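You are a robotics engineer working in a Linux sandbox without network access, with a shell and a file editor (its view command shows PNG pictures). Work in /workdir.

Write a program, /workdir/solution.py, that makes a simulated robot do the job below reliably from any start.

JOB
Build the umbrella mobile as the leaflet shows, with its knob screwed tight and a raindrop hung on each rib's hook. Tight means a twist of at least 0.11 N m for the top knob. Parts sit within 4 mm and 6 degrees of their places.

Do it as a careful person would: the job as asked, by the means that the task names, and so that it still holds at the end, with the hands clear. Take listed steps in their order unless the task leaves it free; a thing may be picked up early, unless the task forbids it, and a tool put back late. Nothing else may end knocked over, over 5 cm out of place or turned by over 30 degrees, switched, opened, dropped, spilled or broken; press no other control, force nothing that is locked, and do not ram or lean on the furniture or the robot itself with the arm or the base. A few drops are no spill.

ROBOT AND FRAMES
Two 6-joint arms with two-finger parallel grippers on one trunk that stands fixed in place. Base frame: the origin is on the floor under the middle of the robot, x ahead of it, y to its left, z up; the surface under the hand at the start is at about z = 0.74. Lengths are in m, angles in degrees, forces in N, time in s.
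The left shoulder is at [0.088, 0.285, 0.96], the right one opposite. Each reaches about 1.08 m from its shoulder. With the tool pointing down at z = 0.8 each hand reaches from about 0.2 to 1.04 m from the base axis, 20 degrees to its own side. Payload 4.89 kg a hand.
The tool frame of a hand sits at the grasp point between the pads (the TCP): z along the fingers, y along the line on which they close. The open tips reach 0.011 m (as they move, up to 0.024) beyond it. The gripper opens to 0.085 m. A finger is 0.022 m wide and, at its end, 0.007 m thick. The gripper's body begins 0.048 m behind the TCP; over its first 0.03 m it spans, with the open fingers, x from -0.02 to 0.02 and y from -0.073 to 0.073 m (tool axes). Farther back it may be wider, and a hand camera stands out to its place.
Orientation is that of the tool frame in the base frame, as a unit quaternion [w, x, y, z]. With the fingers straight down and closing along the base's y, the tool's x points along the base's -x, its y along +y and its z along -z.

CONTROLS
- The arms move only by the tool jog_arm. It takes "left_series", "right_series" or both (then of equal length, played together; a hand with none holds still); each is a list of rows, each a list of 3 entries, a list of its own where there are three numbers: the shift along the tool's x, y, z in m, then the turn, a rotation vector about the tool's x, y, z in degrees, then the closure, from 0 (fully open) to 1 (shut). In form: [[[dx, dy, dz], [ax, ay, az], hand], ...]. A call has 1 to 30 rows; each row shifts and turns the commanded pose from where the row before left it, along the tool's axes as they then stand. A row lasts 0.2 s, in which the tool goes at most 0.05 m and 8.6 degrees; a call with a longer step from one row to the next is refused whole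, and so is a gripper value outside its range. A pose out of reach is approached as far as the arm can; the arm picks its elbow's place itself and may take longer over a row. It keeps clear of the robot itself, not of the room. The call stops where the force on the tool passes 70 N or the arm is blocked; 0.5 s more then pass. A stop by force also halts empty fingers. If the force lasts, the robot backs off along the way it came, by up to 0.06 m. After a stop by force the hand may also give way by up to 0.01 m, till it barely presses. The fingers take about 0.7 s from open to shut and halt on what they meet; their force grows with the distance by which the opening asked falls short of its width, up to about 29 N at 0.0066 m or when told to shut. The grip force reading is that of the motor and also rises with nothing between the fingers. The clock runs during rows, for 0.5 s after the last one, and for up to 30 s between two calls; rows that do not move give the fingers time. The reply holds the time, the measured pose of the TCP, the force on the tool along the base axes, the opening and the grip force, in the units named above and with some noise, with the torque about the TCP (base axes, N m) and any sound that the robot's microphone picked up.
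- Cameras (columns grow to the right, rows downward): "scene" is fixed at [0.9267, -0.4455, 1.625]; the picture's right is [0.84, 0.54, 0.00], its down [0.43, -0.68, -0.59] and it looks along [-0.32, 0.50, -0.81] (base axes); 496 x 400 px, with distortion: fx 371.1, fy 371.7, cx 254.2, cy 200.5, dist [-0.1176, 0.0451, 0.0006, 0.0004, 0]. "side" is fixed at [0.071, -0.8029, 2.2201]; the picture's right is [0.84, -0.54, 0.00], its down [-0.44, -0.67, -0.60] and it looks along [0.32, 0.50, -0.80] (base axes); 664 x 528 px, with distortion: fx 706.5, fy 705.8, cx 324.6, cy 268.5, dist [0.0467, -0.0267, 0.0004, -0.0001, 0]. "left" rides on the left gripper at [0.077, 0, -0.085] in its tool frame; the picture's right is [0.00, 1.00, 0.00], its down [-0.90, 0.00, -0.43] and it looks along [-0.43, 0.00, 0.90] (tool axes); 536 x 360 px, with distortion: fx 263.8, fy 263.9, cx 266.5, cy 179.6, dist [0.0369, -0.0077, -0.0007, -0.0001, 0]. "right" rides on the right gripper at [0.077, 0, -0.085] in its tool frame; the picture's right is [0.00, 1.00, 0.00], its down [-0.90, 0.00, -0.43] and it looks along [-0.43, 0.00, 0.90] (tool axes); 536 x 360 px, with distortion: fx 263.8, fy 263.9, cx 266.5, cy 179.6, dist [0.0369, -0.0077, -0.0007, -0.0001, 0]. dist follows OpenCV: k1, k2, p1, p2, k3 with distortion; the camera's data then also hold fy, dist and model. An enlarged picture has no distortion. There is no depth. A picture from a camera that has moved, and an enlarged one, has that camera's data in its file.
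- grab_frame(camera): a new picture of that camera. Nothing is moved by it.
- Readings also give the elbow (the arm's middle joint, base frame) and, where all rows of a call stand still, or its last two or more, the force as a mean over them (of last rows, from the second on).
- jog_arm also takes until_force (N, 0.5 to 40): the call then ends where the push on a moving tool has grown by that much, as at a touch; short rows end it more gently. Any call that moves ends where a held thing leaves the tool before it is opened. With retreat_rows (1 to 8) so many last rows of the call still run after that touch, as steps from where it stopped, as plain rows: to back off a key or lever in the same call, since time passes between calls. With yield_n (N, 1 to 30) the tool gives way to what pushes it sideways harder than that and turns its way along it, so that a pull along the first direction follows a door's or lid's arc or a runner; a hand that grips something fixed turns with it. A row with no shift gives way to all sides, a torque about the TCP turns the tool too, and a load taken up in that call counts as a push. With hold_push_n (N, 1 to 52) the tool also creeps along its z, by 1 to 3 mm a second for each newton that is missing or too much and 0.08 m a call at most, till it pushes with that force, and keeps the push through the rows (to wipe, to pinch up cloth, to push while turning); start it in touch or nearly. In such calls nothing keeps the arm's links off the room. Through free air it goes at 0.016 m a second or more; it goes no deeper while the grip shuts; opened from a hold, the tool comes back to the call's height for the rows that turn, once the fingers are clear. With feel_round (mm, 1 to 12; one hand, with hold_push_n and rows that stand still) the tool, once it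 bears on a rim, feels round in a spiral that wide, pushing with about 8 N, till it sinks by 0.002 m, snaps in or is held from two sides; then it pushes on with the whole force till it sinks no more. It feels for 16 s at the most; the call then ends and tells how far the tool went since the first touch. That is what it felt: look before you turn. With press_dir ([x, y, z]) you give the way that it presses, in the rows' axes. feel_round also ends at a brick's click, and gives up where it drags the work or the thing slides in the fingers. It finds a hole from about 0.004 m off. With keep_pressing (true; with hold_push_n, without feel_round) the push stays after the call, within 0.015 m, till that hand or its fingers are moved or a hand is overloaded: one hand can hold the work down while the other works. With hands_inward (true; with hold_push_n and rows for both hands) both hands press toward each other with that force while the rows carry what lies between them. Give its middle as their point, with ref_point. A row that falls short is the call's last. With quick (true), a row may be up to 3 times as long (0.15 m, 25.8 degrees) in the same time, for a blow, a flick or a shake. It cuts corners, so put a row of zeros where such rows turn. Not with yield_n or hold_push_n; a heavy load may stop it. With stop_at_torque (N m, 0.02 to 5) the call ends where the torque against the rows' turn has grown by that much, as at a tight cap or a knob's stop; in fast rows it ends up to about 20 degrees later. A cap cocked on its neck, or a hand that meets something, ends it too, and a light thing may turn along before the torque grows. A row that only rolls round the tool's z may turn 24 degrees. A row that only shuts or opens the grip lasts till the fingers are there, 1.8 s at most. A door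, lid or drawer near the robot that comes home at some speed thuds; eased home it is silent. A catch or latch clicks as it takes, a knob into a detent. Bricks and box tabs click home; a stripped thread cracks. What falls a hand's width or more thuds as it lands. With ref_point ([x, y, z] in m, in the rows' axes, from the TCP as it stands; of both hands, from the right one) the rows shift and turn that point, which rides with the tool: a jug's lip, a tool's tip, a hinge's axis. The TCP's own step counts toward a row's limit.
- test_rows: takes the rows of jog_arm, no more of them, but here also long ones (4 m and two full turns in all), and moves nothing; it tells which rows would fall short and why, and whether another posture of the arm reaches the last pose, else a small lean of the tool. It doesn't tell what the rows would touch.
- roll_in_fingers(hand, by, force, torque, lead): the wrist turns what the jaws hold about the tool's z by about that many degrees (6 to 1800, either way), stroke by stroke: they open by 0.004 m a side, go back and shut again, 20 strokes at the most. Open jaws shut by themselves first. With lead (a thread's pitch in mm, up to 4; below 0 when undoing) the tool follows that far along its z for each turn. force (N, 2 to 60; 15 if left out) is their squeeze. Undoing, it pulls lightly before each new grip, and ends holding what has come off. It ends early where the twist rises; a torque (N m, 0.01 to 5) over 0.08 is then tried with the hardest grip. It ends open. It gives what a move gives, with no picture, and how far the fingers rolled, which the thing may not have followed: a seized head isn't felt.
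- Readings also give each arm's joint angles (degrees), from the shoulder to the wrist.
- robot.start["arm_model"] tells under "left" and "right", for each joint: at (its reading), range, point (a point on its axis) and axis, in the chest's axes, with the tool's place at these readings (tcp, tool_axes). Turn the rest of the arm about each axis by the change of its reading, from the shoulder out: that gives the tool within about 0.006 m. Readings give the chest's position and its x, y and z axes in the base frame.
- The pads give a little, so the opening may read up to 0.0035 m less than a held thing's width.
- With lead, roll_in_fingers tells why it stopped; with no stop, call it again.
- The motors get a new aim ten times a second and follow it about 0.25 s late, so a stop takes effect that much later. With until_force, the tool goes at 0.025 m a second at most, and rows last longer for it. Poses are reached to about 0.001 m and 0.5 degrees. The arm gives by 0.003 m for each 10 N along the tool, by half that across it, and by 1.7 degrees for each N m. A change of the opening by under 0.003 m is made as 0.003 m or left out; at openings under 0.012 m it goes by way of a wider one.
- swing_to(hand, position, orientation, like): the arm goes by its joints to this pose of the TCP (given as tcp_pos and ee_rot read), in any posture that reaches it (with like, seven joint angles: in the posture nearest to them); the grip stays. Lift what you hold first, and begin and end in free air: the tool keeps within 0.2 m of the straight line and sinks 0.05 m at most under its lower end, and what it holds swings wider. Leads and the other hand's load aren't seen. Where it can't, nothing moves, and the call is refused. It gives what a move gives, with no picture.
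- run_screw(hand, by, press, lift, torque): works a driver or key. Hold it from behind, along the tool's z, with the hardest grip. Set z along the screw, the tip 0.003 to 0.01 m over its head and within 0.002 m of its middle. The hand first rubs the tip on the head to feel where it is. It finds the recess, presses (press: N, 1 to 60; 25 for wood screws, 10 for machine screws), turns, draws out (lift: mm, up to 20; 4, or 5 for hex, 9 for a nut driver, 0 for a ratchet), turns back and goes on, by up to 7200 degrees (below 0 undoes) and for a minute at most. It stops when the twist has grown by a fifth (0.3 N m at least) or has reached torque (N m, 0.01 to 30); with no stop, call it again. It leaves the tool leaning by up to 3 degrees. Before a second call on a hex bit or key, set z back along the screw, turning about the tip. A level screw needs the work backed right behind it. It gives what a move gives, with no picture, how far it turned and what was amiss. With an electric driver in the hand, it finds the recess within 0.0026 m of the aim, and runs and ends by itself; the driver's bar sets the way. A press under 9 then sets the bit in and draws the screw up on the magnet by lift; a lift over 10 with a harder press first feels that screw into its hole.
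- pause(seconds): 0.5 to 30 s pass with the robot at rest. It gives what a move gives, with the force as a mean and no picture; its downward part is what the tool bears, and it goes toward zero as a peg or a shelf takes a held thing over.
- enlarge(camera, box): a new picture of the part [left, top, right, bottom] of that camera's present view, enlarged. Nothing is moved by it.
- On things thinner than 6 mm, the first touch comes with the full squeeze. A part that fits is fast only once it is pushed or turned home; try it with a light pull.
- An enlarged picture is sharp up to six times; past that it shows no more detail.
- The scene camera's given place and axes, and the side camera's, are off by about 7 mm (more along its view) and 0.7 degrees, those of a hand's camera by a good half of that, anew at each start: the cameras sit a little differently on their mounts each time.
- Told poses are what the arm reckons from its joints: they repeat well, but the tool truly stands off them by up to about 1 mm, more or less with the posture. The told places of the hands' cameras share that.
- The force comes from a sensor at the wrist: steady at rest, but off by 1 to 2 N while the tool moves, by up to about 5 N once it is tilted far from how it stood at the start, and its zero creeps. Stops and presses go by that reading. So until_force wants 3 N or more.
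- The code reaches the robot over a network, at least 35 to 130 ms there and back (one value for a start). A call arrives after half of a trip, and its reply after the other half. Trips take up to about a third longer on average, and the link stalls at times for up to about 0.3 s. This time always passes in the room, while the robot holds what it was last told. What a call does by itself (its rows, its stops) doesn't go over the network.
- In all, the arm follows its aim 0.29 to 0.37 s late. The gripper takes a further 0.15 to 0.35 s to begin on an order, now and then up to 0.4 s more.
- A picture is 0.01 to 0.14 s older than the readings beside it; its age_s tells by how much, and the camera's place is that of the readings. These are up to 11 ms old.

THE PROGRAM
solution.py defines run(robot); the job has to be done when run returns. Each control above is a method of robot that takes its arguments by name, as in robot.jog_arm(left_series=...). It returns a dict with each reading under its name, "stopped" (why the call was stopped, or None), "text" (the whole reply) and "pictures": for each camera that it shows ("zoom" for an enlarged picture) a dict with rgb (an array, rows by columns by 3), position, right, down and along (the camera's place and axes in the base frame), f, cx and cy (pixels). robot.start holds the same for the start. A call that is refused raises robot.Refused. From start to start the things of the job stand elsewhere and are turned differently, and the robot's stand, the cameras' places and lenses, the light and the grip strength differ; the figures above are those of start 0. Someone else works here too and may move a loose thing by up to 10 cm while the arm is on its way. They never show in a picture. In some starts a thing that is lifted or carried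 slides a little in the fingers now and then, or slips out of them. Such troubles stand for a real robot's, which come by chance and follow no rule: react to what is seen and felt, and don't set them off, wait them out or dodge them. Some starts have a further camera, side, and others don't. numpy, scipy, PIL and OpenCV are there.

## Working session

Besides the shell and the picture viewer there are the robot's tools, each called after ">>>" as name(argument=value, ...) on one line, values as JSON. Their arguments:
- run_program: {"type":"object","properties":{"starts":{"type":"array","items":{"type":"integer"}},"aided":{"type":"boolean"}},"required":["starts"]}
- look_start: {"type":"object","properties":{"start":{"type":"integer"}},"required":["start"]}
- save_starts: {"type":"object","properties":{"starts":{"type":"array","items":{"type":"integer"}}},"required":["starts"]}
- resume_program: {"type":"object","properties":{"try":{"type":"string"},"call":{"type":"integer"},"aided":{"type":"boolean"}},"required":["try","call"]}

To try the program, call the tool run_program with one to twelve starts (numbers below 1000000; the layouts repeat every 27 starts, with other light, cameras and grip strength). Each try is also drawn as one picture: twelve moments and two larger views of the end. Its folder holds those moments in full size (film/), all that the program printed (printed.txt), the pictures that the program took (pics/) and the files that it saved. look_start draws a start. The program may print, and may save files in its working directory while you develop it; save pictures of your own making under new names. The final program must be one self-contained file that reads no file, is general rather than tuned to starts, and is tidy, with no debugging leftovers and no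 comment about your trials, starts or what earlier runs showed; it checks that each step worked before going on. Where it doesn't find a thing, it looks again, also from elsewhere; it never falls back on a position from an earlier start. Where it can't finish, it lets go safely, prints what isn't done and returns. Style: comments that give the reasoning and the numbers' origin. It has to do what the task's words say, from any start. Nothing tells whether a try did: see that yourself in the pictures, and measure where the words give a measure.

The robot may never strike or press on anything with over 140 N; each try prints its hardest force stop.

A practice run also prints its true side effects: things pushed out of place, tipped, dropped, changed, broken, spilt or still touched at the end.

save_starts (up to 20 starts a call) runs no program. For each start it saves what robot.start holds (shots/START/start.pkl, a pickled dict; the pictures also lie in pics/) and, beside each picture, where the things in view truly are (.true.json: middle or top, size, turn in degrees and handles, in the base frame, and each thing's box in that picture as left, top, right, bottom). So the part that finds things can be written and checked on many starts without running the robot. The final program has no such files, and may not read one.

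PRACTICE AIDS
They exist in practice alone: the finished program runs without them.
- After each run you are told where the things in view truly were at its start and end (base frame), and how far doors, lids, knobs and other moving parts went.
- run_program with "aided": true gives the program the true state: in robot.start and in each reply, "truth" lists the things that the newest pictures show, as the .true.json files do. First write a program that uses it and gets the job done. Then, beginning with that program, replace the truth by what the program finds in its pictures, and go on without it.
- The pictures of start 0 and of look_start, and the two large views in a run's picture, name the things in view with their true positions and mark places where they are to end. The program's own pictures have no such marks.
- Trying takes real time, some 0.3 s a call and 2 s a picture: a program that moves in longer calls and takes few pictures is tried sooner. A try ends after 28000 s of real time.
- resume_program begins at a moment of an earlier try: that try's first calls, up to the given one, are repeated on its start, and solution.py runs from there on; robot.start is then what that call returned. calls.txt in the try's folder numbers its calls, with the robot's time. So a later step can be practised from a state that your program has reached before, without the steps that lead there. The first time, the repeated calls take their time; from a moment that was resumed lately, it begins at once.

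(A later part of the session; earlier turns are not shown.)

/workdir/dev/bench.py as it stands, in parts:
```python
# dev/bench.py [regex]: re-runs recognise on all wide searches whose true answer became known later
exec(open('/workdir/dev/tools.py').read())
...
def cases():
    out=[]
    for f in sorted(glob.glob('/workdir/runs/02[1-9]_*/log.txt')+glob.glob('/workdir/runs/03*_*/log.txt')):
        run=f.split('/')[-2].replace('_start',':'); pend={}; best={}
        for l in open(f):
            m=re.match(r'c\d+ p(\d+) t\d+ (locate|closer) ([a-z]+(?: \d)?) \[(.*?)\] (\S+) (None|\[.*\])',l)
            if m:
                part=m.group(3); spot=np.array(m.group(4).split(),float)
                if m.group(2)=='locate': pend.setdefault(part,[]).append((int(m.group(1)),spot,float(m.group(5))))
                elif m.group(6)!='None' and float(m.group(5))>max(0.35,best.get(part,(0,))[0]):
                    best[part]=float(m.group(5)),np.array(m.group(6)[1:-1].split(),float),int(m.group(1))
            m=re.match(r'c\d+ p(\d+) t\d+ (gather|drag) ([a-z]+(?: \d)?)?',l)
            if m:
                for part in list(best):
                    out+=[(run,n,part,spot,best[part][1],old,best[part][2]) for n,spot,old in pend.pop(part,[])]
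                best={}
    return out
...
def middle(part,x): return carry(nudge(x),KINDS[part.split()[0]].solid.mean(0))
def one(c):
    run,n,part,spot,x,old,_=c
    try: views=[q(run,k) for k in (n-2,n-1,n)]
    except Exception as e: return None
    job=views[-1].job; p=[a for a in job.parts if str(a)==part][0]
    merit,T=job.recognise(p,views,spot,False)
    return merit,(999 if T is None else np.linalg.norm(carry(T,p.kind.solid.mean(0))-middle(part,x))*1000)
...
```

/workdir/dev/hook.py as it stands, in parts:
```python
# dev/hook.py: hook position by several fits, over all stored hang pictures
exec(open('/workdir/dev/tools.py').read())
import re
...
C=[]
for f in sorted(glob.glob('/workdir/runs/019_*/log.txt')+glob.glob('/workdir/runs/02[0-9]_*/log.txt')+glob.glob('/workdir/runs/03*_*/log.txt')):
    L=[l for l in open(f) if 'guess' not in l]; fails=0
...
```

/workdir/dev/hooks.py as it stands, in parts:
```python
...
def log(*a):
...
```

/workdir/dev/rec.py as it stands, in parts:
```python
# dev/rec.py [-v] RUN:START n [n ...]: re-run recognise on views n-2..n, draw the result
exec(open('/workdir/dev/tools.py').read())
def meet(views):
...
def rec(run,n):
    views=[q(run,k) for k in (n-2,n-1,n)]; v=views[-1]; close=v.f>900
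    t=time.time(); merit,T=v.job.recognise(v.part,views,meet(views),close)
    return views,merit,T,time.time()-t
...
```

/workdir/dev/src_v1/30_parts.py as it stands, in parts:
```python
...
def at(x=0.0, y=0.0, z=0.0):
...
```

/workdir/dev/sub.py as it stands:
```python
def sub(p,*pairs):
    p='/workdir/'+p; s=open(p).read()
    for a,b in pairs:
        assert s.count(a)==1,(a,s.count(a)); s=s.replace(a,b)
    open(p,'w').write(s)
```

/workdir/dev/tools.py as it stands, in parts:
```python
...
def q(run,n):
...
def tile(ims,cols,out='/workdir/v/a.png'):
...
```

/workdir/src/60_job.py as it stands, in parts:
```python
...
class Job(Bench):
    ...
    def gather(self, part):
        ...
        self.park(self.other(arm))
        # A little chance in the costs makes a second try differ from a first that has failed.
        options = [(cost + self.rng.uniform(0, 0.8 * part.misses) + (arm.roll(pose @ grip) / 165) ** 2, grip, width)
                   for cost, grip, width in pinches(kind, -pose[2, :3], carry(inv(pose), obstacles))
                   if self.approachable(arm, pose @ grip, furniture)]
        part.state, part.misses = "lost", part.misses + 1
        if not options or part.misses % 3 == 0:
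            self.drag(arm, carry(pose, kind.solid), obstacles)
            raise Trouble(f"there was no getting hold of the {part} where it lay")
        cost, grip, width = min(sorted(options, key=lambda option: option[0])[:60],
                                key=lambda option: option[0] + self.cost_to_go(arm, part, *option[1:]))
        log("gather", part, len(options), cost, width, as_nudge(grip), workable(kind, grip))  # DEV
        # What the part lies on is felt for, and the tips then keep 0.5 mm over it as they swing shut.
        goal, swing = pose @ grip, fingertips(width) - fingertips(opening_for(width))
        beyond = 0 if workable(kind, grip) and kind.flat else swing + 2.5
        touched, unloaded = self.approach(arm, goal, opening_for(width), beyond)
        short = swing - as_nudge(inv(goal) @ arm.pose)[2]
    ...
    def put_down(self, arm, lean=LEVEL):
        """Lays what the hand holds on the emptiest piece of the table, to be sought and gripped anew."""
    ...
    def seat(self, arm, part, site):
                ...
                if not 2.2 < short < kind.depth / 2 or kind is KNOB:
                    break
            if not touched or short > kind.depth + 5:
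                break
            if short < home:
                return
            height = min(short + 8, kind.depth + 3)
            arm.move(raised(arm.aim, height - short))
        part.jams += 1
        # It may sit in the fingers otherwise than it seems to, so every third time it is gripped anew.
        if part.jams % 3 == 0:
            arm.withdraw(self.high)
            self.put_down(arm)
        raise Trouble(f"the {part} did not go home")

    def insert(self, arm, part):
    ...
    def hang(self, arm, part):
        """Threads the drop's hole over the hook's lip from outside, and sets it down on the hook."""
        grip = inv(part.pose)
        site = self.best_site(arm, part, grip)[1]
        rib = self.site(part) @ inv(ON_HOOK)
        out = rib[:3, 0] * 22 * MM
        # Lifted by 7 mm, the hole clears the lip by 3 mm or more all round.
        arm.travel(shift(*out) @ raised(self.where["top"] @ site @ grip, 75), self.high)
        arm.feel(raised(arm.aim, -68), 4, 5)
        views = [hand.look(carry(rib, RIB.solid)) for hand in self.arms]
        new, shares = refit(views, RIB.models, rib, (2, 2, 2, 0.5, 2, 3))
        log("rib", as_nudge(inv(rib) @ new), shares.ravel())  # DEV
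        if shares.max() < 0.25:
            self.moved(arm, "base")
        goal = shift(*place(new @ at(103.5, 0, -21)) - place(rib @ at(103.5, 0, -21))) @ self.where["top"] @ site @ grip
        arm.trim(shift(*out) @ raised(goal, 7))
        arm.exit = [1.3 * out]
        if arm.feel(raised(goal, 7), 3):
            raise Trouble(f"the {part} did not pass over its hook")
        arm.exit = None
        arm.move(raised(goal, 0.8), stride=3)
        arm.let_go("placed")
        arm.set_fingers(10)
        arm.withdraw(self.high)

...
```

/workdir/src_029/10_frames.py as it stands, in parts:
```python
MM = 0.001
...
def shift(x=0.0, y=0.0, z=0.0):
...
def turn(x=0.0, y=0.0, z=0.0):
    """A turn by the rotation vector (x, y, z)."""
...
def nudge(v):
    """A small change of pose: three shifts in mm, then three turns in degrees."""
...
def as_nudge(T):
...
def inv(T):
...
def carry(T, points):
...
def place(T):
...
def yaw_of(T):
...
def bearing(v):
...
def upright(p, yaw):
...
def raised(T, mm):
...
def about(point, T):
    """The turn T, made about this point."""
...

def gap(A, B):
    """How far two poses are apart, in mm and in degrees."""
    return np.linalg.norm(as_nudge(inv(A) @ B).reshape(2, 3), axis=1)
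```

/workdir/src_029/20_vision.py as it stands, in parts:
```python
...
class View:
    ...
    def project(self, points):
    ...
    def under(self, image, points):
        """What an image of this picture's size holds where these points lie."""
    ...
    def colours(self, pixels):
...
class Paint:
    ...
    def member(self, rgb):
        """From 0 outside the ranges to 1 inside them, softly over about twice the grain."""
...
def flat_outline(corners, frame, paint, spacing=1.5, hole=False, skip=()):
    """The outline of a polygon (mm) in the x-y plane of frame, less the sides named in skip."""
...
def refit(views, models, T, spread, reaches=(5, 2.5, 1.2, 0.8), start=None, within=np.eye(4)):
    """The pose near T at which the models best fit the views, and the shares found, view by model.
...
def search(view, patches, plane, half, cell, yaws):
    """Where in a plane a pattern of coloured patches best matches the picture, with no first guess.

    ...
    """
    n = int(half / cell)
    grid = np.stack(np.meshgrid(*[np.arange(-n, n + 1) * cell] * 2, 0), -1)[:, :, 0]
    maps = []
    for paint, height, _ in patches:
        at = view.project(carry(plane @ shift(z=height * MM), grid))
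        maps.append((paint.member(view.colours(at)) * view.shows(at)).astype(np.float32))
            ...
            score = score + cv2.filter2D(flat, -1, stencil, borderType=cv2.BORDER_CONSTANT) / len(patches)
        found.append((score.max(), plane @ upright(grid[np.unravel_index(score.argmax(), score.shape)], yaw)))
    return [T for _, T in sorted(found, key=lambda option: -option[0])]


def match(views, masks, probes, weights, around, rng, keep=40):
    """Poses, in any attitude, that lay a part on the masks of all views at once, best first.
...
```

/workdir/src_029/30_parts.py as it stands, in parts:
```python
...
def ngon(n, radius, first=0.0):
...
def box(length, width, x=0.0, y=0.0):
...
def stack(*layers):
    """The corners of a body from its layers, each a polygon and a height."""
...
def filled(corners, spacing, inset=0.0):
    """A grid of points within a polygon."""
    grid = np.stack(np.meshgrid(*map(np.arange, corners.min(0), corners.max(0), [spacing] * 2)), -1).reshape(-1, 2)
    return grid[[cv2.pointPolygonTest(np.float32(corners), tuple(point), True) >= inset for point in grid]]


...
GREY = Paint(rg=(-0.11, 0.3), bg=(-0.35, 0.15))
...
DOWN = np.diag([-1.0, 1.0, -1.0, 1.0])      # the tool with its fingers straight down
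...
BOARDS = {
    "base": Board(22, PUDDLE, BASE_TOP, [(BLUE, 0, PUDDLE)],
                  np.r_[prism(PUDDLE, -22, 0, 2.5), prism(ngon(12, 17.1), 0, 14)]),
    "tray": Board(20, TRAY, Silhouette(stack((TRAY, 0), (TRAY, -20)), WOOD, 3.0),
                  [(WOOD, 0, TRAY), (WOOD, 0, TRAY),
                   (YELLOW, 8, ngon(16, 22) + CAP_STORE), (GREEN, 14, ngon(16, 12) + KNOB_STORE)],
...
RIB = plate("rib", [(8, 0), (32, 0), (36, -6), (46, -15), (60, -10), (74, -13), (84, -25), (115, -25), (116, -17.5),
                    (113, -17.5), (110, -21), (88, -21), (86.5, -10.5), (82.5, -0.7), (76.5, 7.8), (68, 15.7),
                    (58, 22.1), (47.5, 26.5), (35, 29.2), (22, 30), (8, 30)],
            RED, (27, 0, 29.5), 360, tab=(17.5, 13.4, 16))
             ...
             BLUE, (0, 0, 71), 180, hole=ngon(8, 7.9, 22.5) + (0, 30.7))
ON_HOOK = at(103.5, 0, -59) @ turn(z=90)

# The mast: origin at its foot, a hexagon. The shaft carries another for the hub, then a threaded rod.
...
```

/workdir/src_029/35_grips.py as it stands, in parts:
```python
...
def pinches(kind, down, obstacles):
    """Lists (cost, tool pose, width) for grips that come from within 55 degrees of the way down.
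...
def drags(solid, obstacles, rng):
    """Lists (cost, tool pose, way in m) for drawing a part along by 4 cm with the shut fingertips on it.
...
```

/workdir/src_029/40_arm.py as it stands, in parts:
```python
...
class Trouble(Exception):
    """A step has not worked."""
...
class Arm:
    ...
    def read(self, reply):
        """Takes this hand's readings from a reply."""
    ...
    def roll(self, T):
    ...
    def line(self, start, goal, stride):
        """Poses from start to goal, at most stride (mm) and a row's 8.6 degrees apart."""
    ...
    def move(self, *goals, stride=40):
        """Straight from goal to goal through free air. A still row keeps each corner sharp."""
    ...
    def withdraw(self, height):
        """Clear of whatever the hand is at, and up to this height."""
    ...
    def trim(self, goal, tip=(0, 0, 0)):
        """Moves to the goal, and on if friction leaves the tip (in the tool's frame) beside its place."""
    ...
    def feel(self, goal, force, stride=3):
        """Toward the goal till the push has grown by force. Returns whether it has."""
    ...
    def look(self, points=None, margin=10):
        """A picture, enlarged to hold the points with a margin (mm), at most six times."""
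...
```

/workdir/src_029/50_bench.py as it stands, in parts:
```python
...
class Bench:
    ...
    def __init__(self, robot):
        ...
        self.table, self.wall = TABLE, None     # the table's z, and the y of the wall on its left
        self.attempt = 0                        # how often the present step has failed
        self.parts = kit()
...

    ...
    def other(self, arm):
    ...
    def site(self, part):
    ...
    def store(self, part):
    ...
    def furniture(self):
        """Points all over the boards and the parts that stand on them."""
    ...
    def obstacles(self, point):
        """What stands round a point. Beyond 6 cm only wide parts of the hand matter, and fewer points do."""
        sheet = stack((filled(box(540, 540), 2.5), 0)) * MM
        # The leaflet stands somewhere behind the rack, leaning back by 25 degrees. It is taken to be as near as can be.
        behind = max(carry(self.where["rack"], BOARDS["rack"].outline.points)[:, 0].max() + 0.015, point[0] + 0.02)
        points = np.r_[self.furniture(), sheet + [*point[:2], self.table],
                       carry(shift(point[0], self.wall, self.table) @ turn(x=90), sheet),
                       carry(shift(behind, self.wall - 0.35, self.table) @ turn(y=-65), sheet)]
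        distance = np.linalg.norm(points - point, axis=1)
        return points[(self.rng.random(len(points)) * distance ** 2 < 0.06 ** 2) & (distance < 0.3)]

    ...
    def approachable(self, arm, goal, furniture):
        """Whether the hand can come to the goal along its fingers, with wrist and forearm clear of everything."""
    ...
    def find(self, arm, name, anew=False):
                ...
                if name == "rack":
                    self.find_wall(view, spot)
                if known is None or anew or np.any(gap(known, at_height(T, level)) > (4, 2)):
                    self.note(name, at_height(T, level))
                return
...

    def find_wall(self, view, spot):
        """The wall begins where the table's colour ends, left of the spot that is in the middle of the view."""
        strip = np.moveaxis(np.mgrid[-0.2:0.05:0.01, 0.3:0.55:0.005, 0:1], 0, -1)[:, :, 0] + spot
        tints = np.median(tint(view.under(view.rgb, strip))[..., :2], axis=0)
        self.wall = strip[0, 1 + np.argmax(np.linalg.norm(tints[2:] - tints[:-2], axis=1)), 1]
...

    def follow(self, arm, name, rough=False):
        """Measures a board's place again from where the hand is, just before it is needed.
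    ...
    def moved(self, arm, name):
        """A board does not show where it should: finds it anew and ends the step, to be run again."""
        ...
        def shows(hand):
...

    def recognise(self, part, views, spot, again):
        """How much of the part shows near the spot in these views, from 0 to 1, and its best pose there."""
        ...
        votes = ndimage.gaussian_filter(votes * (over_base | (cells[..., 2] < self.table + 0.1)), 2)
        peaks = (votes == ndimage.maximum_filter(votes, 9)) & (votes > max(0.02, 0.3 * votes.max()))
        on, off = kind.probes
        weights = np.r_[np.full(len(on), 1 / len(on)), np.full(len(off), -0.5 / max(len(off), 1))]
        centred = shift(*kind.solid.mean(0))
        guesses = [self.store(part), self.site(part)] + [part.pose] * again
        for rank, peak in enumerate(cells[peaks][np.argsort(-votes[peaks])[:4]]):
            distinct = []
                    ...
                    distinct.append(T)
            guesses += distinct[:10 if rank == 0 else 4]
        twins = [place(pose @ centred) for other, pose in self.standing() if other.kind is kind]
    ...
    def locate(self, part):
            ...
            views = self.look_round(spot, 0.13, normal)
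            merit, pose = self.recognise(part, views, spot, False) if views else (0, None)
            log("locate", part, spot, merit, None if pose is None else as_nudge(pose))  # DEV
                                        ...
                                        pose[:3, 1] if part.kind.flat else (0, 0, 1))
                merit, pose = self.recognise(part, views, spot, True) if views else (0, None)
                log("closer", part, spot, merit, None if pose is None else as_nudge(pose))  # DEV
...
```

```bash
cd /workdir && cat > /tmp/e10.py <<'EOF'
exec(open('/workdir/dev/sub.py').read())
sub('src/60_job.py',
('''        views = [hand.look(carry(rib, RIB.solid)) for hand in self.arms]
        new, shares = refit(views, RIB.models, rib, (2, 2, 2, 0.5, 2, 3))
        log("rib", as_nudge(inv(rib) @ new), shares.ravel())  # DEV
        if shares.max() < 0.25:
            self.moved(arm, "base")
        goal = shift(*place(new @ at(103.5, 0, -21)) - place(rib @ at(103.5, 0, -21))) @ self.where["top"] @ site @ grip
        arm.trim(shift(*out) @ raised(goal, 7))
        arm.exit = [1.3 * out]
        if arm.feel(raised(goal, 7), 3):
            raise Trouble(f"the {part} did not pass over its hook")
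        arm.exit = None
        arm.move(raised(goal, 0.8), stride=3)
''','''        # The mast leans anew with every drop. From this near, the rib's size in one picture tells its distance too.
        new, share = refit([arm.look(carry(rib, RIB.solid))], RIB.models, rib, (2, 2, 2, 0.5, 2, 3))
        log("rib", as_nudge(inv(rib) @ new), share.ravel())  # DEV
        if share.min() < 0.35:
            self.moved(arm, "base")
        goal = shift(*place(new @ at(*HOOK)) - place(rib @ at(*HOOK))) @ self.where["top"] @ site @ grip
        # Lifted by 7 mm, the hole clears the lip by 3 mm all round. Where the two meet, it tries round about.
        for aside, up in [(0, 0), *ngon(6, 2.5, 90)]:
            aim = shift(*rib[:3, 1] * aside * MM) @ raised(goal, 7 + up)
            arm.trim(shift(*out) @ aim)
            arm.exit = [1.3 * out]
            if not arm.feel(aim, 3):
                break
            log("hook met", aside, up)  # DEV
        else:
            self.jammed(arm, part)
        arm.exit = None
        arm.move(raised(aim, -6.2), stride=3)
'''),
('''        # Lifted by 7 mm, the hole clears the lip by 3 mm or more all round.
''',''),
('''        part.jams += 1
        # It may sit in the fingers otherwise than it seems to, so every third time it is gripped anew.
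        if part.jams % 3 == 0:
            arm.withdraw(self.high)
            self.put_down(arm)
        raise Trouble(f"the {part} did not go home")
''','''        self.jammed(arm, part)

    def jammed(self, arm, part):
        """Ends the step. The part may sit in the fingers otherwise than it seems, so now and then it is gripped anew."""
        part.jams += 1
        if part.jams % 3 == 0:
            arm.withdraw(self.high)
            self.put_down(arm)
        raise Trouble(f"the {part} did not go home")
'''))
sub('src/30_parts.py',
('''ON_HOOK = at(103.5, 0, -59) @ turn(z=90)
''','''HOOK = (103.5, 0, -21)
ON_HOOK = at(*HOOK) @ at(z=-38) @ turn(z=90)
'''))
sub('src/50_bench.py',
('''        peaks = (votes == ndimage.maximum_filter(votes, 9)) & (votes > max(0.02, 0.3 * votes.max()))
''','''        peaks = (votes == ndimage.maximum_filter(votes, 9)) & (votes > 0.02)
'''),
('''[self.store(part), self.site(part)] + [part.pose] * again''','''[self.store(part), self.site(part), part.pose]'''),
('''np.argsort(-votes[peaks])[:4]]''','''np.argsort(-votes[peaks])[:6]]'''),
('''distinct[:10 if rank == 0 else 4]''','''distinct[:10 if rank == 0 else 5]'''),
('def recognise(self, part, views, spot, again):','def recognise(self, part, views, spot):'),
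('self.recognise(part, views, spot, False)','self.recognise(part, views, spot)'),
('self.recognise(part, views, spot, True)','self.recognise(part, views, spot)'))
sub('dev/bench.py',('job.recognise(p,views,spot,False)','job.recognise(p,views,spot)'))
sub('dev/rec.py',('meet(views),close)','meet(views))'))
EOF
python3 /tmp/e10.py; OMP_NUM_THREADS=1 python3 dev/bench.py; grep -h "find rack" runs/02[1-9]*/log.txt | wc -l
```

```text
023:114 91 drop 1 old 0.00 new 0.00 off 999
023:114 199 drop 1 old 0.17 new 0.17 off 0
023:114 234 drop 2 old 0.00 new 0.00 off 999
023:114 324 drop 2 old 0.00 new 0.00 off 999
023:114 413 drop 4 old 0.34 new 0.21 off 205
025:135 83 splash 1 old 0.00 new 0.00 off 999
025:135 157 splash 1 old 0.15 new 0.00 off 999
025:135 217 splash 1 old 0.17 new 0.00 off 999
025:135 277 splash 1 old 0.21 new 0.00 off 999
028:163 79 rib 4 old 0.00 new 0.00 off 999
028:168 83 rib 4 old 0.00 new 0.00 off 999
238 of 249 mean merit 0.688
442
```

```bash
cd /workdir && cat > /tmp/e11.py <<'EOF'
exec(open('/workdir/dev/sub.py').read())
sub('src/50_bench.py',
('''    def follow(self, arm, name, rough=False):''','''    def find_leaflet(self, view):
        """The leaflet is the largest white patch behind the base. Its foot is that patch's near side."""
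        cells = np.moveaxis(np.mgrid[0.6:1.25:0.005, -0.4:self.wall - 0.02:0.005, 0:1], 0, -1)[:, :, 0] + (0, 0, self.table)
        white = (GREY.member(view.under(view.rgb, cells)) > 0.5) & view.shows(view.project(cells))
        # Opening takes away the thin grey fringes that run between other colours.
        blobs, count = ndimage.label(ndimage.binary_opening(white, iterations=2))
        patch = cells[blobs == np.argmax(np.bincount(blobs.ravel())[1:]) + 1][:, :2] if count else []
        # The hull bridges what the mobile or the rack's contents hide of it.
        rim = flat_outline(cv2.convexHull(np.float32(patch) / MM)[:, 0], shift(z=self.table), None, 2.5)
        self.leaflet = rim.points[rim.outward[:, 0] < -0.5]

    def follow(self, arm, name, rough=False):'''))
EOF
python3 /tmp/e11.py; cat > dev/leaf.py <<'EOF'
exec(open('/workdir/dev/tools.py').read())
import re
QUIET=True; C={}
for f in sorted(glob.glob('/workdir/runs/02[1-9]_*/log.txt')):
    run=f.split('/')[-2].replace('_start',':'); ns=[int(m.group(1)) for m in re.finditer(r'p(\d+) t\d+ find rack 0.7',open(f).read())]
    if ns: C[run]=ns[-1]
ims=[]; seen=set()
for run,n in list(C.items())[::-1]:
    v=q(run,n); j=v.job
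    if getattr(j,'wall',None) is None: j.find_wall(v,np.array([.7,.2,j.table]))
    j.find_leaflet(v); L=j.leaflet; rackx=carry(j.where['rack'],BOARDS['rack'].outline.points)[:,0].max() if 'rack' in j.where else 0
    print(run,n,'x %.3f y %.2f..%.2f rack %.3f'%(L[:,0].min(),L[:,1].min(),L[:,1].max(),rackx),end=' | ')
    im=v.raw.copy()
    for u in v.project(L): cv2.circle(im,tuple(int(x) for x in u),2,(255,0,255),-1)
    if len(ims)<30: ims.append(cv2.resize(im[::-1,::-1],None,fx=.55,fy=.55,interpolation=cv2.INTER_AREA))
tile(ims,6)
EOF
python3 dev/leaf.py
```

```text
029:172 218 x 0.810 y 0.10..0.62 rack 0.959 | 029:171 179 x 0.800 y -0.40..0.49 rack 0.745 | 029:169 235 x 0.830 y -0.40..0.38 rack 0.817 | 029:167 170 x 0.785 y -0.40..0.51 rack 0.758 | 029:166 146 x 0.780 y -0.40..0.57 rack 0.771 | 029:164 400 x 0.800 y -0.40..0.57 rack 0.790 | 028:174 175 x 0.970 y 0.01..0.44 rack 0.973 | 028:170 637 x 0.795 y 0.04..0.62 rack 0.890 | 028:168 202 x 0.805 y 0.05..0.62 rack 0.967 | 028:165 193 x 0.760 y -0.40..0.56 rack 0.725 | 028:163 300 x 0.810 y -0.40..0.54 rack 0.788 | 028:148 155 x 0.800 y -0.40..0.00 rack 1.009 | 027:147 61 x 0.985 y 0.01..0.43 rack 0.959 | 027:146 63 x 0.810 y -0.40..0.57 rack 0.778 | 027:145 74 x 0.800 y 0.11..0.62 rack 0.953 | 027:140 68 x 0.785 y -0.40..0.49 rack 0.759 | 027:138 52 x 0.760 y -0.40..0.57 rack 0.725 | 027:137 53 x 0.875 y -0.19..0.57 rack 0.787 | 026:162 17 x 0.810 y -0.40..0.56 rack 0.839 | 026:143 18 x 0.805 y 0.04..0.62 rack 0.889 | 026:142 33 x 0.820 y -0.40..0.37 rack 0.814 | 026:139 17 x 0.795 y -0.40..0.56 rack 0.771 | 025:135 324 x 0.810 y -0.40..0.57 rack 0.842 | 023:121 177 x 0.815 y -0.40..-0.01 rack 1.009 | 023:118 158 x 0.805 y 0.10..0.62 rack 0.972 | 023:116 346 x 0.810 y 0.03..0.62 rack 0.889 | 023:114 569 x 0.820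 y 0.05..0.62 rack 0.967 | 023:112 212 x 0.795 y -0.40..0.57 rack 0.772 | 023:109 251 x 0.820 y -0.40..0.56 rack 0.791 | 022:117 87 x 0.790 y -0.40..0.57 rack 0.742 | 022:114 56 x 0.815 y 0.05..0.63 rack 0.964 | 022:110 184 x 0.800 y -0.00..0.56 rack 0.786 | 022:108 169 x 0.800 y -0.40..0.57 rack 0.842 | 021:90 561 x 0.790 y -0.40..0.57 rack 0.740 | 021:88 738 x 0.800 y -0.40..0.56 rack 0.818 | 021:86 868 x 0.790 y -0.40..0.56 rack 0.758 | 021:84 352 x 0.760 y -0.40..0.51 rack 0.736 | 021:82 599 x 0.800 y -0.40..0.57 rack 0.791 | 021:81 541 x 0.795 y -0.40..0.57 rack 0.840 | 
```

View /workdir/v/a.png

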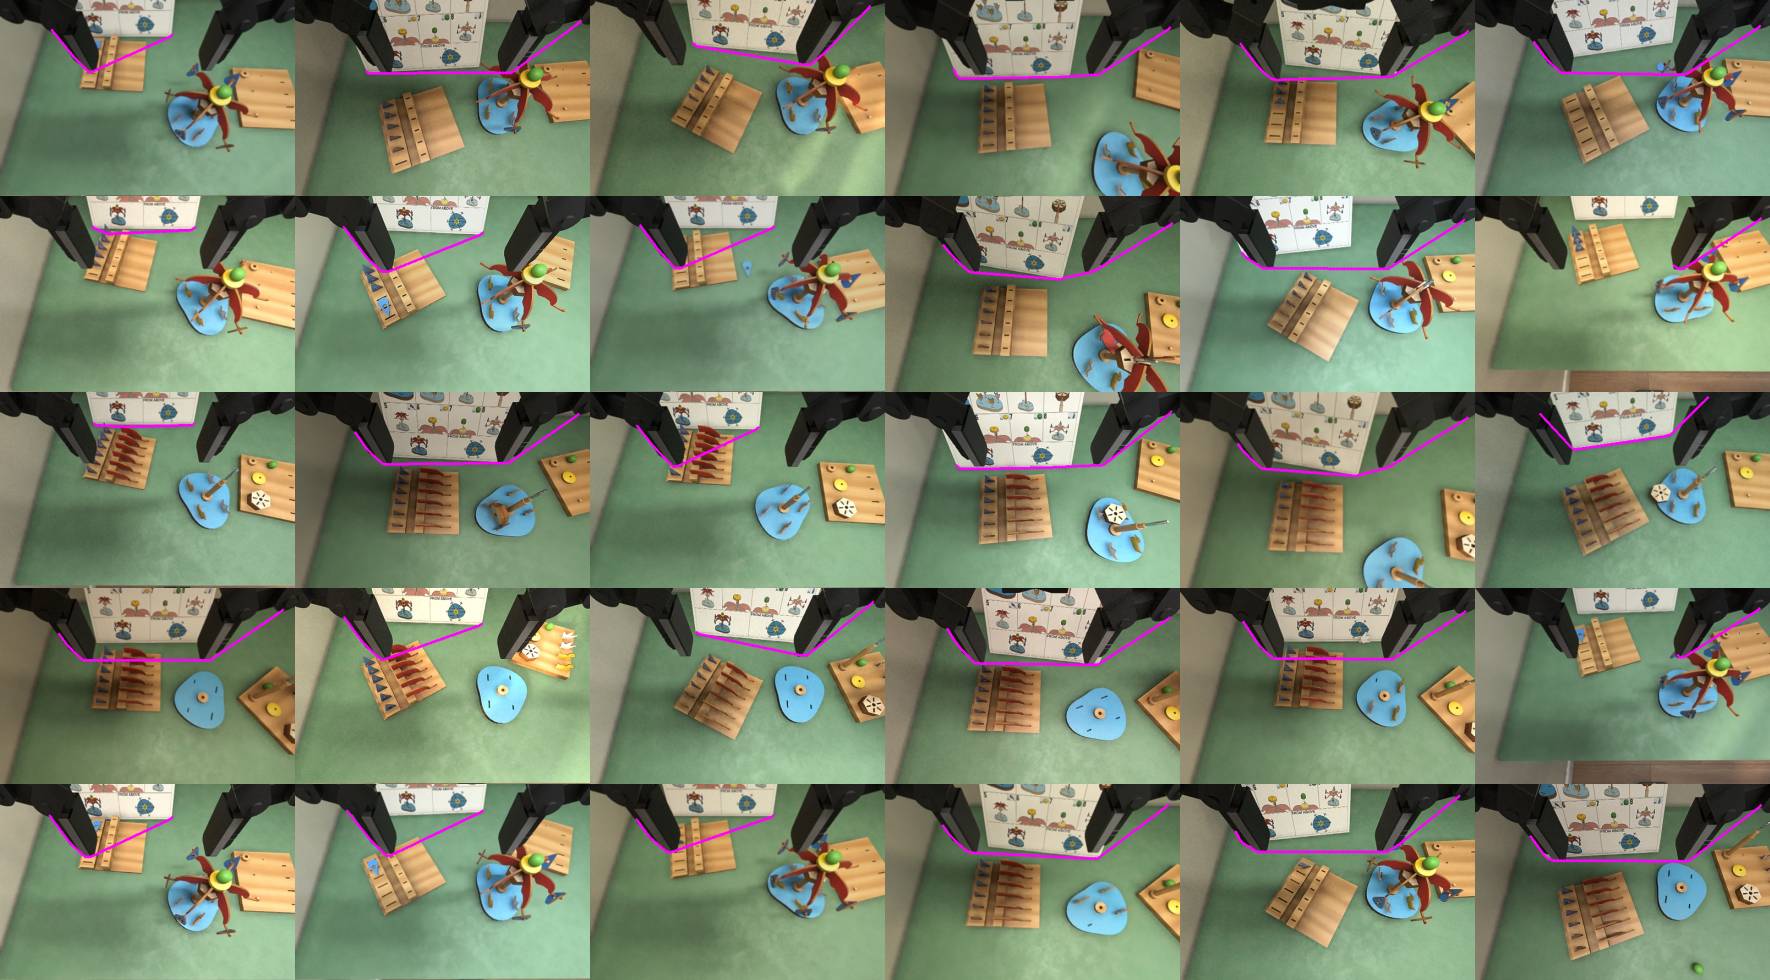

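```bash
cd /workdir && cat > /tmp/e12.py <<'EOF'
exec(open('/workdir/dev/sub.py').read())
s=open('/workdir/src/50_bench.py').read(); a=s.index('    def find_leaflet'); b=s.index('    def follow(')
open('/workdir/src/50_bench.py','w').write(s[:a]+'''    def find_leaflet(self, view, spot):
        """The leaflet is the largest white patch on the table. It stands on that patch's longest near side."""
        cells = np.moveaxis(np.mgrid[-0.1:0.5:0.005, -0.5:self.wall - spot[1] - 0.02:0.005, 0:1], 0, -1)[:, :, 0] + spot
        colours = view.under(view.rgb, cells) * view.shows(view.project(cells))[..., None]
        # The fingers are grey too, but far darker than the table, which is in the middle of the view.
        white = (GREY.member(colours) > 0.5) & (colours.sum(-1) > 0.85 * np.median(view.rgb.sum(-1)))
        blobs, count = ndimage.label(ndimage.binary_opening(white, iterations=2))
        if count:
            # The hull bridges what the mobile or the rack's contents hide of it.
            patch = cells[blobs == 1 + np.argmax(np.bincount(blobs.ravel())[1:])]
            corners = patch[cv2.convexHull(np.float32(patch[:, :2]), returnPoints=False)[:, 0]]
            sides = np.roll(corners, -1, axis=0) - corners
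            i = np.argmin(sides[:, 1])
            self.where["leaflet"] = upright(corners[i] + sides[i] / 2, bearing(sides[i]) + 90)

'''+s[b:])
sub('dev/leaf.py',("j.find_leaflet(v); L=j.leaflet;","j.find_leaflet(v,np.array([.7,.2,j.table])); L=carry(j.where['leaflet'],np.c_[np.zeros(55),np.linspace(-.27,.27,55),np.zeros(55)]);"),
("'x %.3f y %.2f..%.2f rack %.3f'%(L[:,0].min(),L[:,1].min(),L[:,1].max(),rackx)","'%.2f %.2f %.0f r%.2f'%(*place(j.where['leaflet'])[:2],yaw_of(j.where['leaflet']),rackx)"))
EOF
python3 /tmp/e12.py; python3 dev/leaf.py
```

```text
029:172 218 0.98 0.25 1 r0.96 | 029:171 179 0.99 -0.06 53 r0.74 | 029:169 235 0.89 0.12 -6 r0.82 | 029:167 170 0.79 0.23 0 r0.76 | 029:166 146 0.82 0.22 -7 r0.77 | 029:164 400 0.89 0.32 10 r0.79 | 028:174 175 0.99 0.23 -1 r0.97 | 028:170 637 0.98 0.32 -3 r0.89 | 028:168 202 0.99 0.22 0 r0.97 | 028:165 193 0.94 -0.02 58 r0.72 | 028:163 300 1.04 -0.00 47 r0.79 | 028:148 155 1.03 0.32 0 r1.01 | 027:147 61 0.99 0.24 -1 r0.96 | 027:146 63 0.83 0.30 -4 r0.78 | 027:145 74 0.98 0.28 -1 r0.95 | 027:140 68 0.97 -0.06 53 r0.76 | 027:138 52 0.79 0.24 -11 r0.73 | 027:137 53 0.90 0.25 11 r0.79 | 026:162 17 0.89 0.11 0 r0.84 | 026:143 18 0.97 0.24 -3 r0.89 | 026:142 33 1.02 -0.10 59 r0.81 | 026:139 17 0.98 0.44 -63 r0.77 | 025:135 324 0.89 0.22 -2 r0.84 | 023:121 177 1.04 0.29 0 r1.01 | 023:118 158 0.98 0.20 0 r0.97 | 023:116 346 1.02 0.16 3 r0.89 | 023:114 569 0.99 0.34 -1 r0.97 | 023:112 212 0.82 0.16 -7 r0.77 | 023:109 251 0.90 0.23 8 r0.79 | 022:117 87 0.98 -0.05 52 r0.74 | 022:114 56 1.00 0.34 -1 r0.96 | 022:110 184 0.91 0.16 11 r0.79 | 022:108 169 0.89 0.18 1 r0.84 | 021:90 561 0.99 -0.05 54 r0.74 | 021:88 738 0.90 0.15 -6 r0.82 | 021:86 868 0.98 -0.05 57 r0.76 | 021:84 352 0.79 0.26 -11 r0.74 | 021:82 599 1.01 0.48 -63 r0.79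 | 021:81 541 0.89 0.19 0 r0.84 | 
```

```bash
cd /workdir && cat > /tmp/e13.py <<'EOF'
exec(open('/workdir/dev/sub.py').read())
s=open('/workdir/src/50_bench.py').read(); a=s.index('    def find_leaflet'); b=s.index('    def follow(')
open('/workdir/src/50_bench.py','w').write(s[:a]+'''    def find_leaflet(self, view, spot):
        """The leaflet is the largest white patch on the table. It stands on the line that fits closest before that."""
        cells = spot + grid(np.arange(-0.1, 0.5, 0.005), np.arange(-0.5, self.wall - spot[1] - 0.02, 0.005))
        colours = view.under(view.rgb, cells) * view.shows(view.project(cells))[..., None]
        # The fingers are grey too, but far darker than the table, which fills most of the view.
        white = (GREY.member(colours) > 0.5) & (colours.sum(-1) > 0.85 * np.median(view.rgb.sum(-1)))
        blobs, count = ndimage.label(ndimage.binary_opening(white, iterations=2))
        if count:
            patch = cells[blobs == 1 + np.argmax(np.bincount(blobs.ravel())[1:])]
            poses = [upright(patch.mean(0), yaw) for yaw in range(-25, 26)]
            fronts = [carry(inv(T), patch)[:, 0].min() for T in poses]
            self.where["leaflet"] = poses[np.argmax(fronts)] @ shift(x=max(fronts))

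'''+s[b:])
sub('src/50_bench.py',
('''        strip = np.moveaxis(np.mgrid[-0.2:0.05:0.01, 0.3:0.55:0.005, 0:1], 0, -1)[:, :, 0] + spot
''','''        strip = spot + grid(np.arange(-0.2, 0.05, 0.01), np.arange(0.3, 0.55, 0.005))
'''))
sub('src/10_frames.py',
('''def gap(A, B):''','''def grid(xs, ys):
    """Points in the x-y plane, a row for each x."""
    return np.stack(np.meshgrid(xs, ys, 0.0, indexing="ij"), -1)[:, :, 0]


def gap(A, B):'''))
sub('src/20_vision.py',
('''    n = int(half / cell)
    grid = np.stack(np.meshgrid(*[np.arange(-n, n + 1) * cell] * 2, 0), -1)[:, :, 0]
''','''    steps = np.arange(-int(half / cell), int(half / cell) + 1) * cell
    cells = grid(steps, steps).transpose(1, 0, 2)       # x along the rows, as in a picture
'''),
('shift(z=height * MM), grid))','shift(z=height * MM), cells))'),
('upright(grid[np.unravel','upright(cells[np.unravel'))
sub('src/30_parts.py',
('''    grid = np.stack(np.meshgrid(*map(np.arange, corners.min(0), corners.max(0), [spacing] * 2)), -1).reshape(-1, 2)
    return grid[[cv2.pointPolygonTest(np.float32(corners), tuple(point), True) >= inset for point in grid]]
''','''    points = np.stack(np.meshgrid(*map(np.arange, corners.min(0), corners.max(0), [spacing] * 2)), -1).reshape(-1, 2)
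    return points[[cv2.pointPolygonTest(np.float32(corners), tuple(point), True) >= inset for point in points]]
'''))
EOF
python3 /tmp/e13.py; python3 dev/leaf.py
```

```text
029:172 218 0.98 0.28 1 r0.96 | 029:171 179 0.82 0.17 5 r0.74 | 029:169 235 0.89 0.16 -6 r0.82 | 029:167 170 0.79 0.19 0 r0.76 | 029:166 146 0.82 0.20 -7 r0.77 | 029:164 400 0.91 0.19 11 r0.79 | 028:174 175 0.99 0.22 -1 r0.97 | 028:170 637 0.98 0.24 -3 r0.89 | 028:168 202 1.00 0.26 0 r0.97 | 028:165 193 0.79 0.25 -11 r0.72 | 028:163 300 0.89 0.25 7 r0.79 | 028:148 155 1.04 0.20 2 r1.01 | 027:147 61 0.99 0.22 -1 r0.96 | 027:146 63 0.83 0.20 -4 r0.78 | 027:145 74 0.98 0.28 -1 r0.95 | 027:140 68 0.79 0.19 0 r0.76 | 027:138 52 0.79 0.26 -11 r0.73 | 027:137 53 0.91 0.20 11 r0.79 | 026:162 17 0.89 0.20 0 r0.84 | 026:143 18 0.97 0.25 -3 r0.89 | 026:142 33 0.89 0.16 -6 r0.81 | 026:139 17 0.82 0.21 -8 r0.77 | 025:135 324 0.88 0.18 -2 r0.84 | 023:121 177 1.04 0.20 0 r1.01 | 023:118 158 0.98 0.28 0 r0.97 | 023:116 346 1.01 0.24 3 r0.89 | 023:114 569 0.99 0.27 -1 r0.97 | 023:112 212 0.82 0.21 -8 r0.77 | 023:109 251 0.89 0.27 7 r0.79 | 022:117 87 0.82 0.19 4 r0.74 | 022:114 56 1.00 0.28 -1 r0.96 | 022:110 184 0.91 0.21 11 r0.79 | 022:108 169 0.89 0.17 1 r0.84 | 021:90 561 0.81 0.18 4 r0.74 | 021:88 738 0.90 0.18 -6 r0.82 | 021:86 868 0.80 0.21 0 r0.76 | 021:84 352 0.79 0.24 -11 r0.74 | 021:82 599 0.89 0.26 8 r0.79 | 021:81 541 0.89 0.18 0 r0.84 | 
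```

View /workdir/v/a.png

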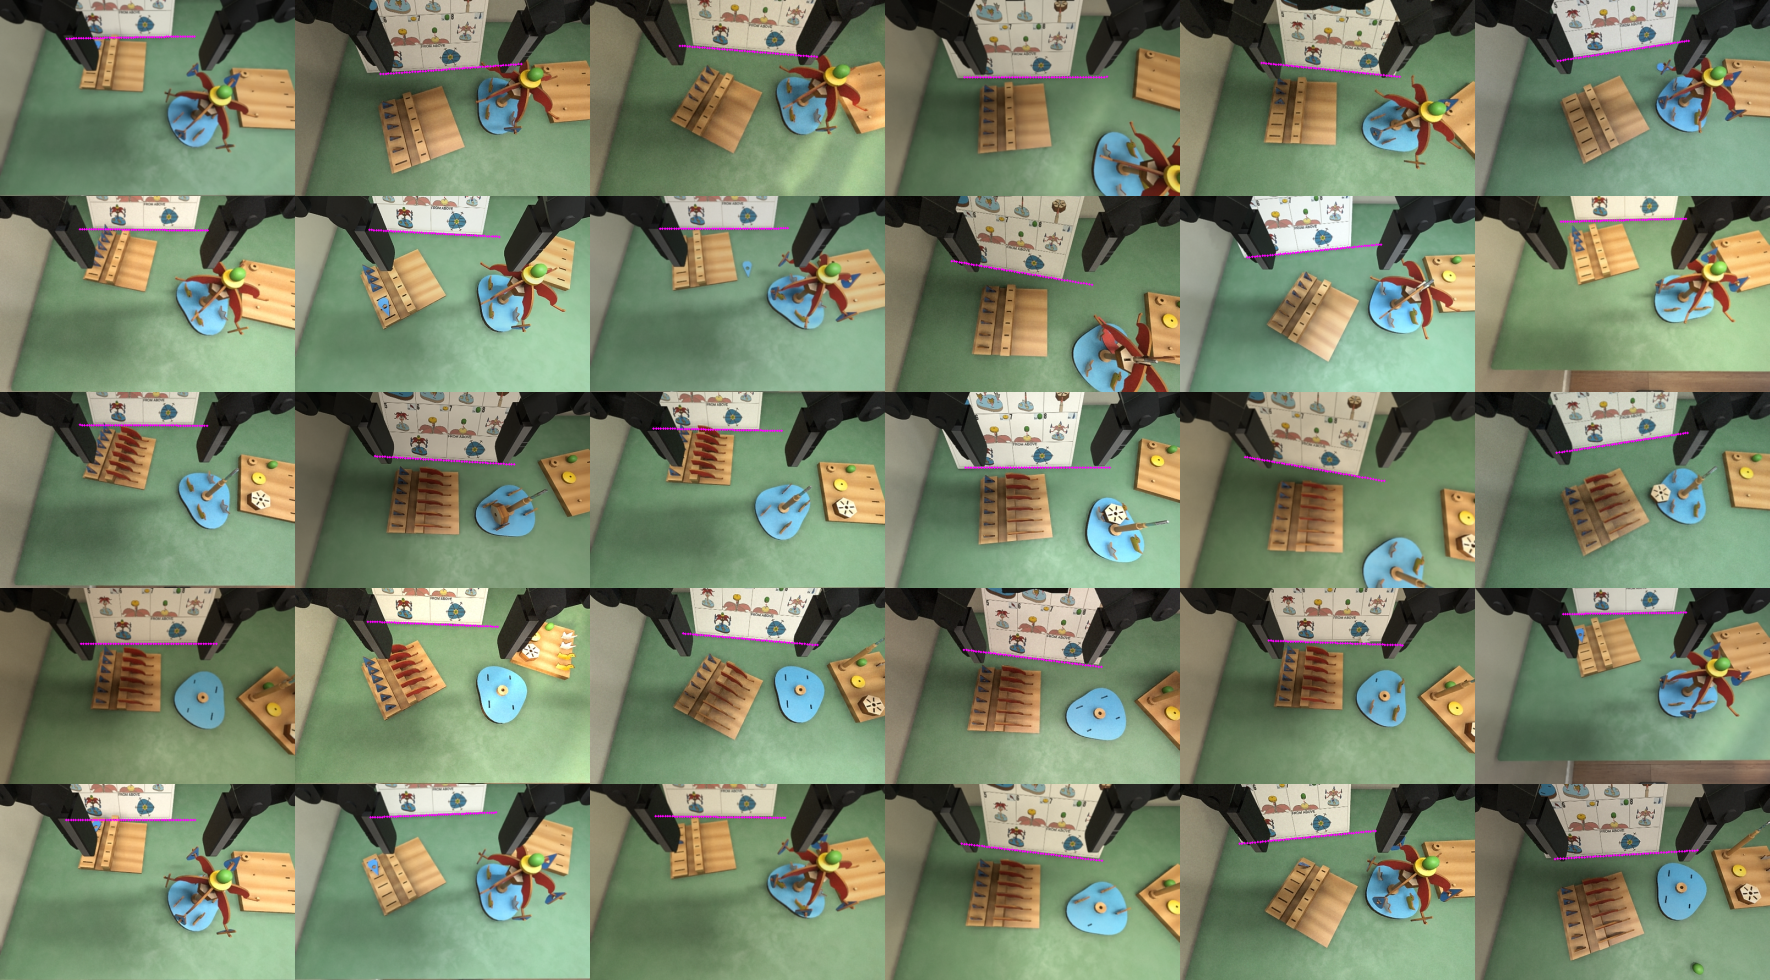

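```bash
cd /workdir && cat > /tmp/e14.py <<'EOF'
exec(open('/workdir/dev/sub.py').read())
sub('src/50_bench.py',
('''        blobs, count = ndimage.label(ndimage.binary_opening(white, iterations=2))
        if count:
            patch = cells[blobs == 1 + np.argmax(np.bincount(blobs.ravel())[1:])]
''','''        blobs = ndimage.label(ndimage.binary_opening(white, iterations=2))[0]
        patch = cells[blobs == 1 + np.argmax(np.bincount(blobs.ravel(), minlength=2)[1:])]
        if len(patch) > 400:        # 100 cm2, more than any part
'''),
('self.where["leaflet"] = poses','self.leaflet = poses'),
('''                    self.find_wall(view, spot)
''','''                    self.find_wall(view, spot)
                    self.find_leaflet(view, spot)
'''),
('''        self.attempt = 0                        # how often''','''        self.leaflet = shift(x=2.0)             # the middle of its foot; out of the way till it has been seen
        self.attempt = 0                        # how often'''),
('''        sheet = stack((filled(box(540, 540), 2.5), 0)) * MM
        # The leaflet stands somewhere behind the rack, leaning back by 25 degrees. It is taken to be as near as can be.
        behind = max(carry(self.where["rack"], BOARDS["rack"].outline.points)[:, 0].max() + 0.015, point[0] + 0.02)
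''','''        sheet = grid(*[np.arange(-0.3, 0.3, 0.0025)] * 2).reshape(-1, 3)
        # The leaflet leans back by 25 degrees. The sheet is wider than it, so a part may lie beyond its line.
        leaflet = self.leaflet @ shift(x=max(carry(inv(self.leaflet), point)[0] + 0.02, 0)) @ turn(y=-65)
'''),
('''        points = np.r_[self.furniture(), sheet + [*point[:2], self.table],
                       carry(shift(point[0], self.wall, self.table) @ turn(x=90), sheet),
                       carry(shift(behind, self.wall - 0.35, self.table) @ turn(y=-65), sheet)]
''','''        points = np.r_[self.furniture(), sheet + [*point[:2], self.table], carry(leaflet, sheet),
                       carry(shift(point[0], self.wall, self.table) @ turn(x=90), sheet)]
'''))
sub('dev/leaf.py',("j.where['leaflet'],np","j.leaflet,np"),("(*place(j.where['leaflet'])[:2],yaw_of(j.where['leaflet']),rackx)","(*place(j.leaflet)[:2],yaw_of(j.leaflet),rackx)"))
EOF
python3 /tmp/e14.py; cat > dev/hold.py <<'EOF'
# dev/hold.py: pinch and drag options, now, for all parts that were seen and then not got hold of
exec(open('/workdir/dev/tools.py').read())
import re
from multiprocessing import Pool
QUIET=True; cv2.setNumThreads(1); C=[]
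for f in sorted(glob.glob('/workdir/runs/02[1-9]_*/log.txt')+glob.glob('/workdir/runs/03*_*/log.txt')):
    run=f.split('/')[-2].replace('_start',':'); last=None; seen=[]
    for l in open(f):
        m=re.search(r'p(\d+) t\d+ find rack 0.7',l)
        if m: rack=int(m.group(1))
        m=re.match(r'c\d+ p(\d+) t\d+ closer ([a-z]+(?: \d)?) \[(.*?)\] (\S+) \[(.*)\]',l)
        if m and float(m.group(4))>.3: last=(run,int(m.group(1)),m.group(2),np.array(m.group(5).split(),float),rack)
        if 'no getting hold' in l and last:
            if all(p!=last[2] or np.linalg.norm(x[:3]-last[3][:3])>8 for p,x in seen): C.append(last); seen.append(last[2:4])
def one(c):
    run,n,name,x,rack=c; j=q(run,n).job; j.find_leaflet(q(run,rack),np.array([.7,.2,j.table])); part=[p for p in j.parts if str(p)==name][0]
    pose=nudge(x); kind=part.kind; middle=carry(pose,kind.solid.mean(0)); ob=j.obstacles(middle); fu=j.furniture(); out=[]
    P_=pinches(kind,-pose[2,:3],carry(inv(pose),ob)); D=drags(carry(pose,kind.solid),ob,j.rng)
    for arm in ((j.left,j.right) if middle[1]>0 else (j.right,j.left)):
        o=j.other(arm); o.pose=upright([0.42,0.39*o.side,j.high],0)@DOWN
        out+=[(sum(j.approachable(arm,pose@g,fu) for _,g,_ in P_),sum(j.approachable(arm,g,fu) for _,g,_ in D))]
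    return '%s %d %s at %s rel base %s pinches %d drags %d; reachable near %s far %s'%(run,n,name,(middle*1000).round(),((middle-place(j.where['base']))*1000).round(),len(P_),len(D),*out)
for r in Pool(2).imap(one,[c for c in C if re.search(sys.argv[1] if len(sys.argv)>1 else '',c[0]+' '+c[2])]): print(r)
EOF
time OMP_NUM_THREADS=1 python3 dev/hold.py
```

```text
multiprocessing.pool.RemoteTraceback: 
"""
Traceback (most recent call last):
  File "/workdir/dev/hold.py", line 16, in one
    run,n,name,x,rack=c; j=q(run,n).job; j.find_leaflet(q(run,rack),np.array([.7,.2,j.table])); part=[p for p in j.parts if str(p)==name][0]
                                         ~~~~~~~~~~~~~~^^^^^^^^^^^^^^^^^^^^^^^^^^^^^^^^^^^^^^^
  File "/workdir/src/50_bench.py", line 152, in find_leaflet
    cells = spot + grid(np.arange(-0.1, 0.5, 0.005), np.arange(-0.5, self.wall - spot[1] - 0.02, 0.005))
                                                                     ~~~~~~~~~~^~~~~~~~~
TypeError: unsupported operand type(s) for -: 'NoneType' and 'float'
"""

The above exception was the direct cause of the following exception:

Traceback (most recent call last):
  File "/workdir/dev/hold.py", line 23, in <module>
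    for r in Pool(2).imap(one,[c for c in C if re.search(sys.argv[1] if len(sys.argv)>1 else '',c[0]+' '+c[2])]): print(r)
             ~~~~~~~~~~~~^^^^^^^^^^^^^^^^^^^^^^^^^^^^^^^^^^^^^^^^^^^^^^^^^^^^^^^^^^^^^^^^^^^^^^^^^^^^^^^^^^^^^^^
TypeError: unsupported operand type(s) for -: 'NoneType' and 'float'

real	0m0.732s
user	0m0.696s
sys	0m0.070s
```

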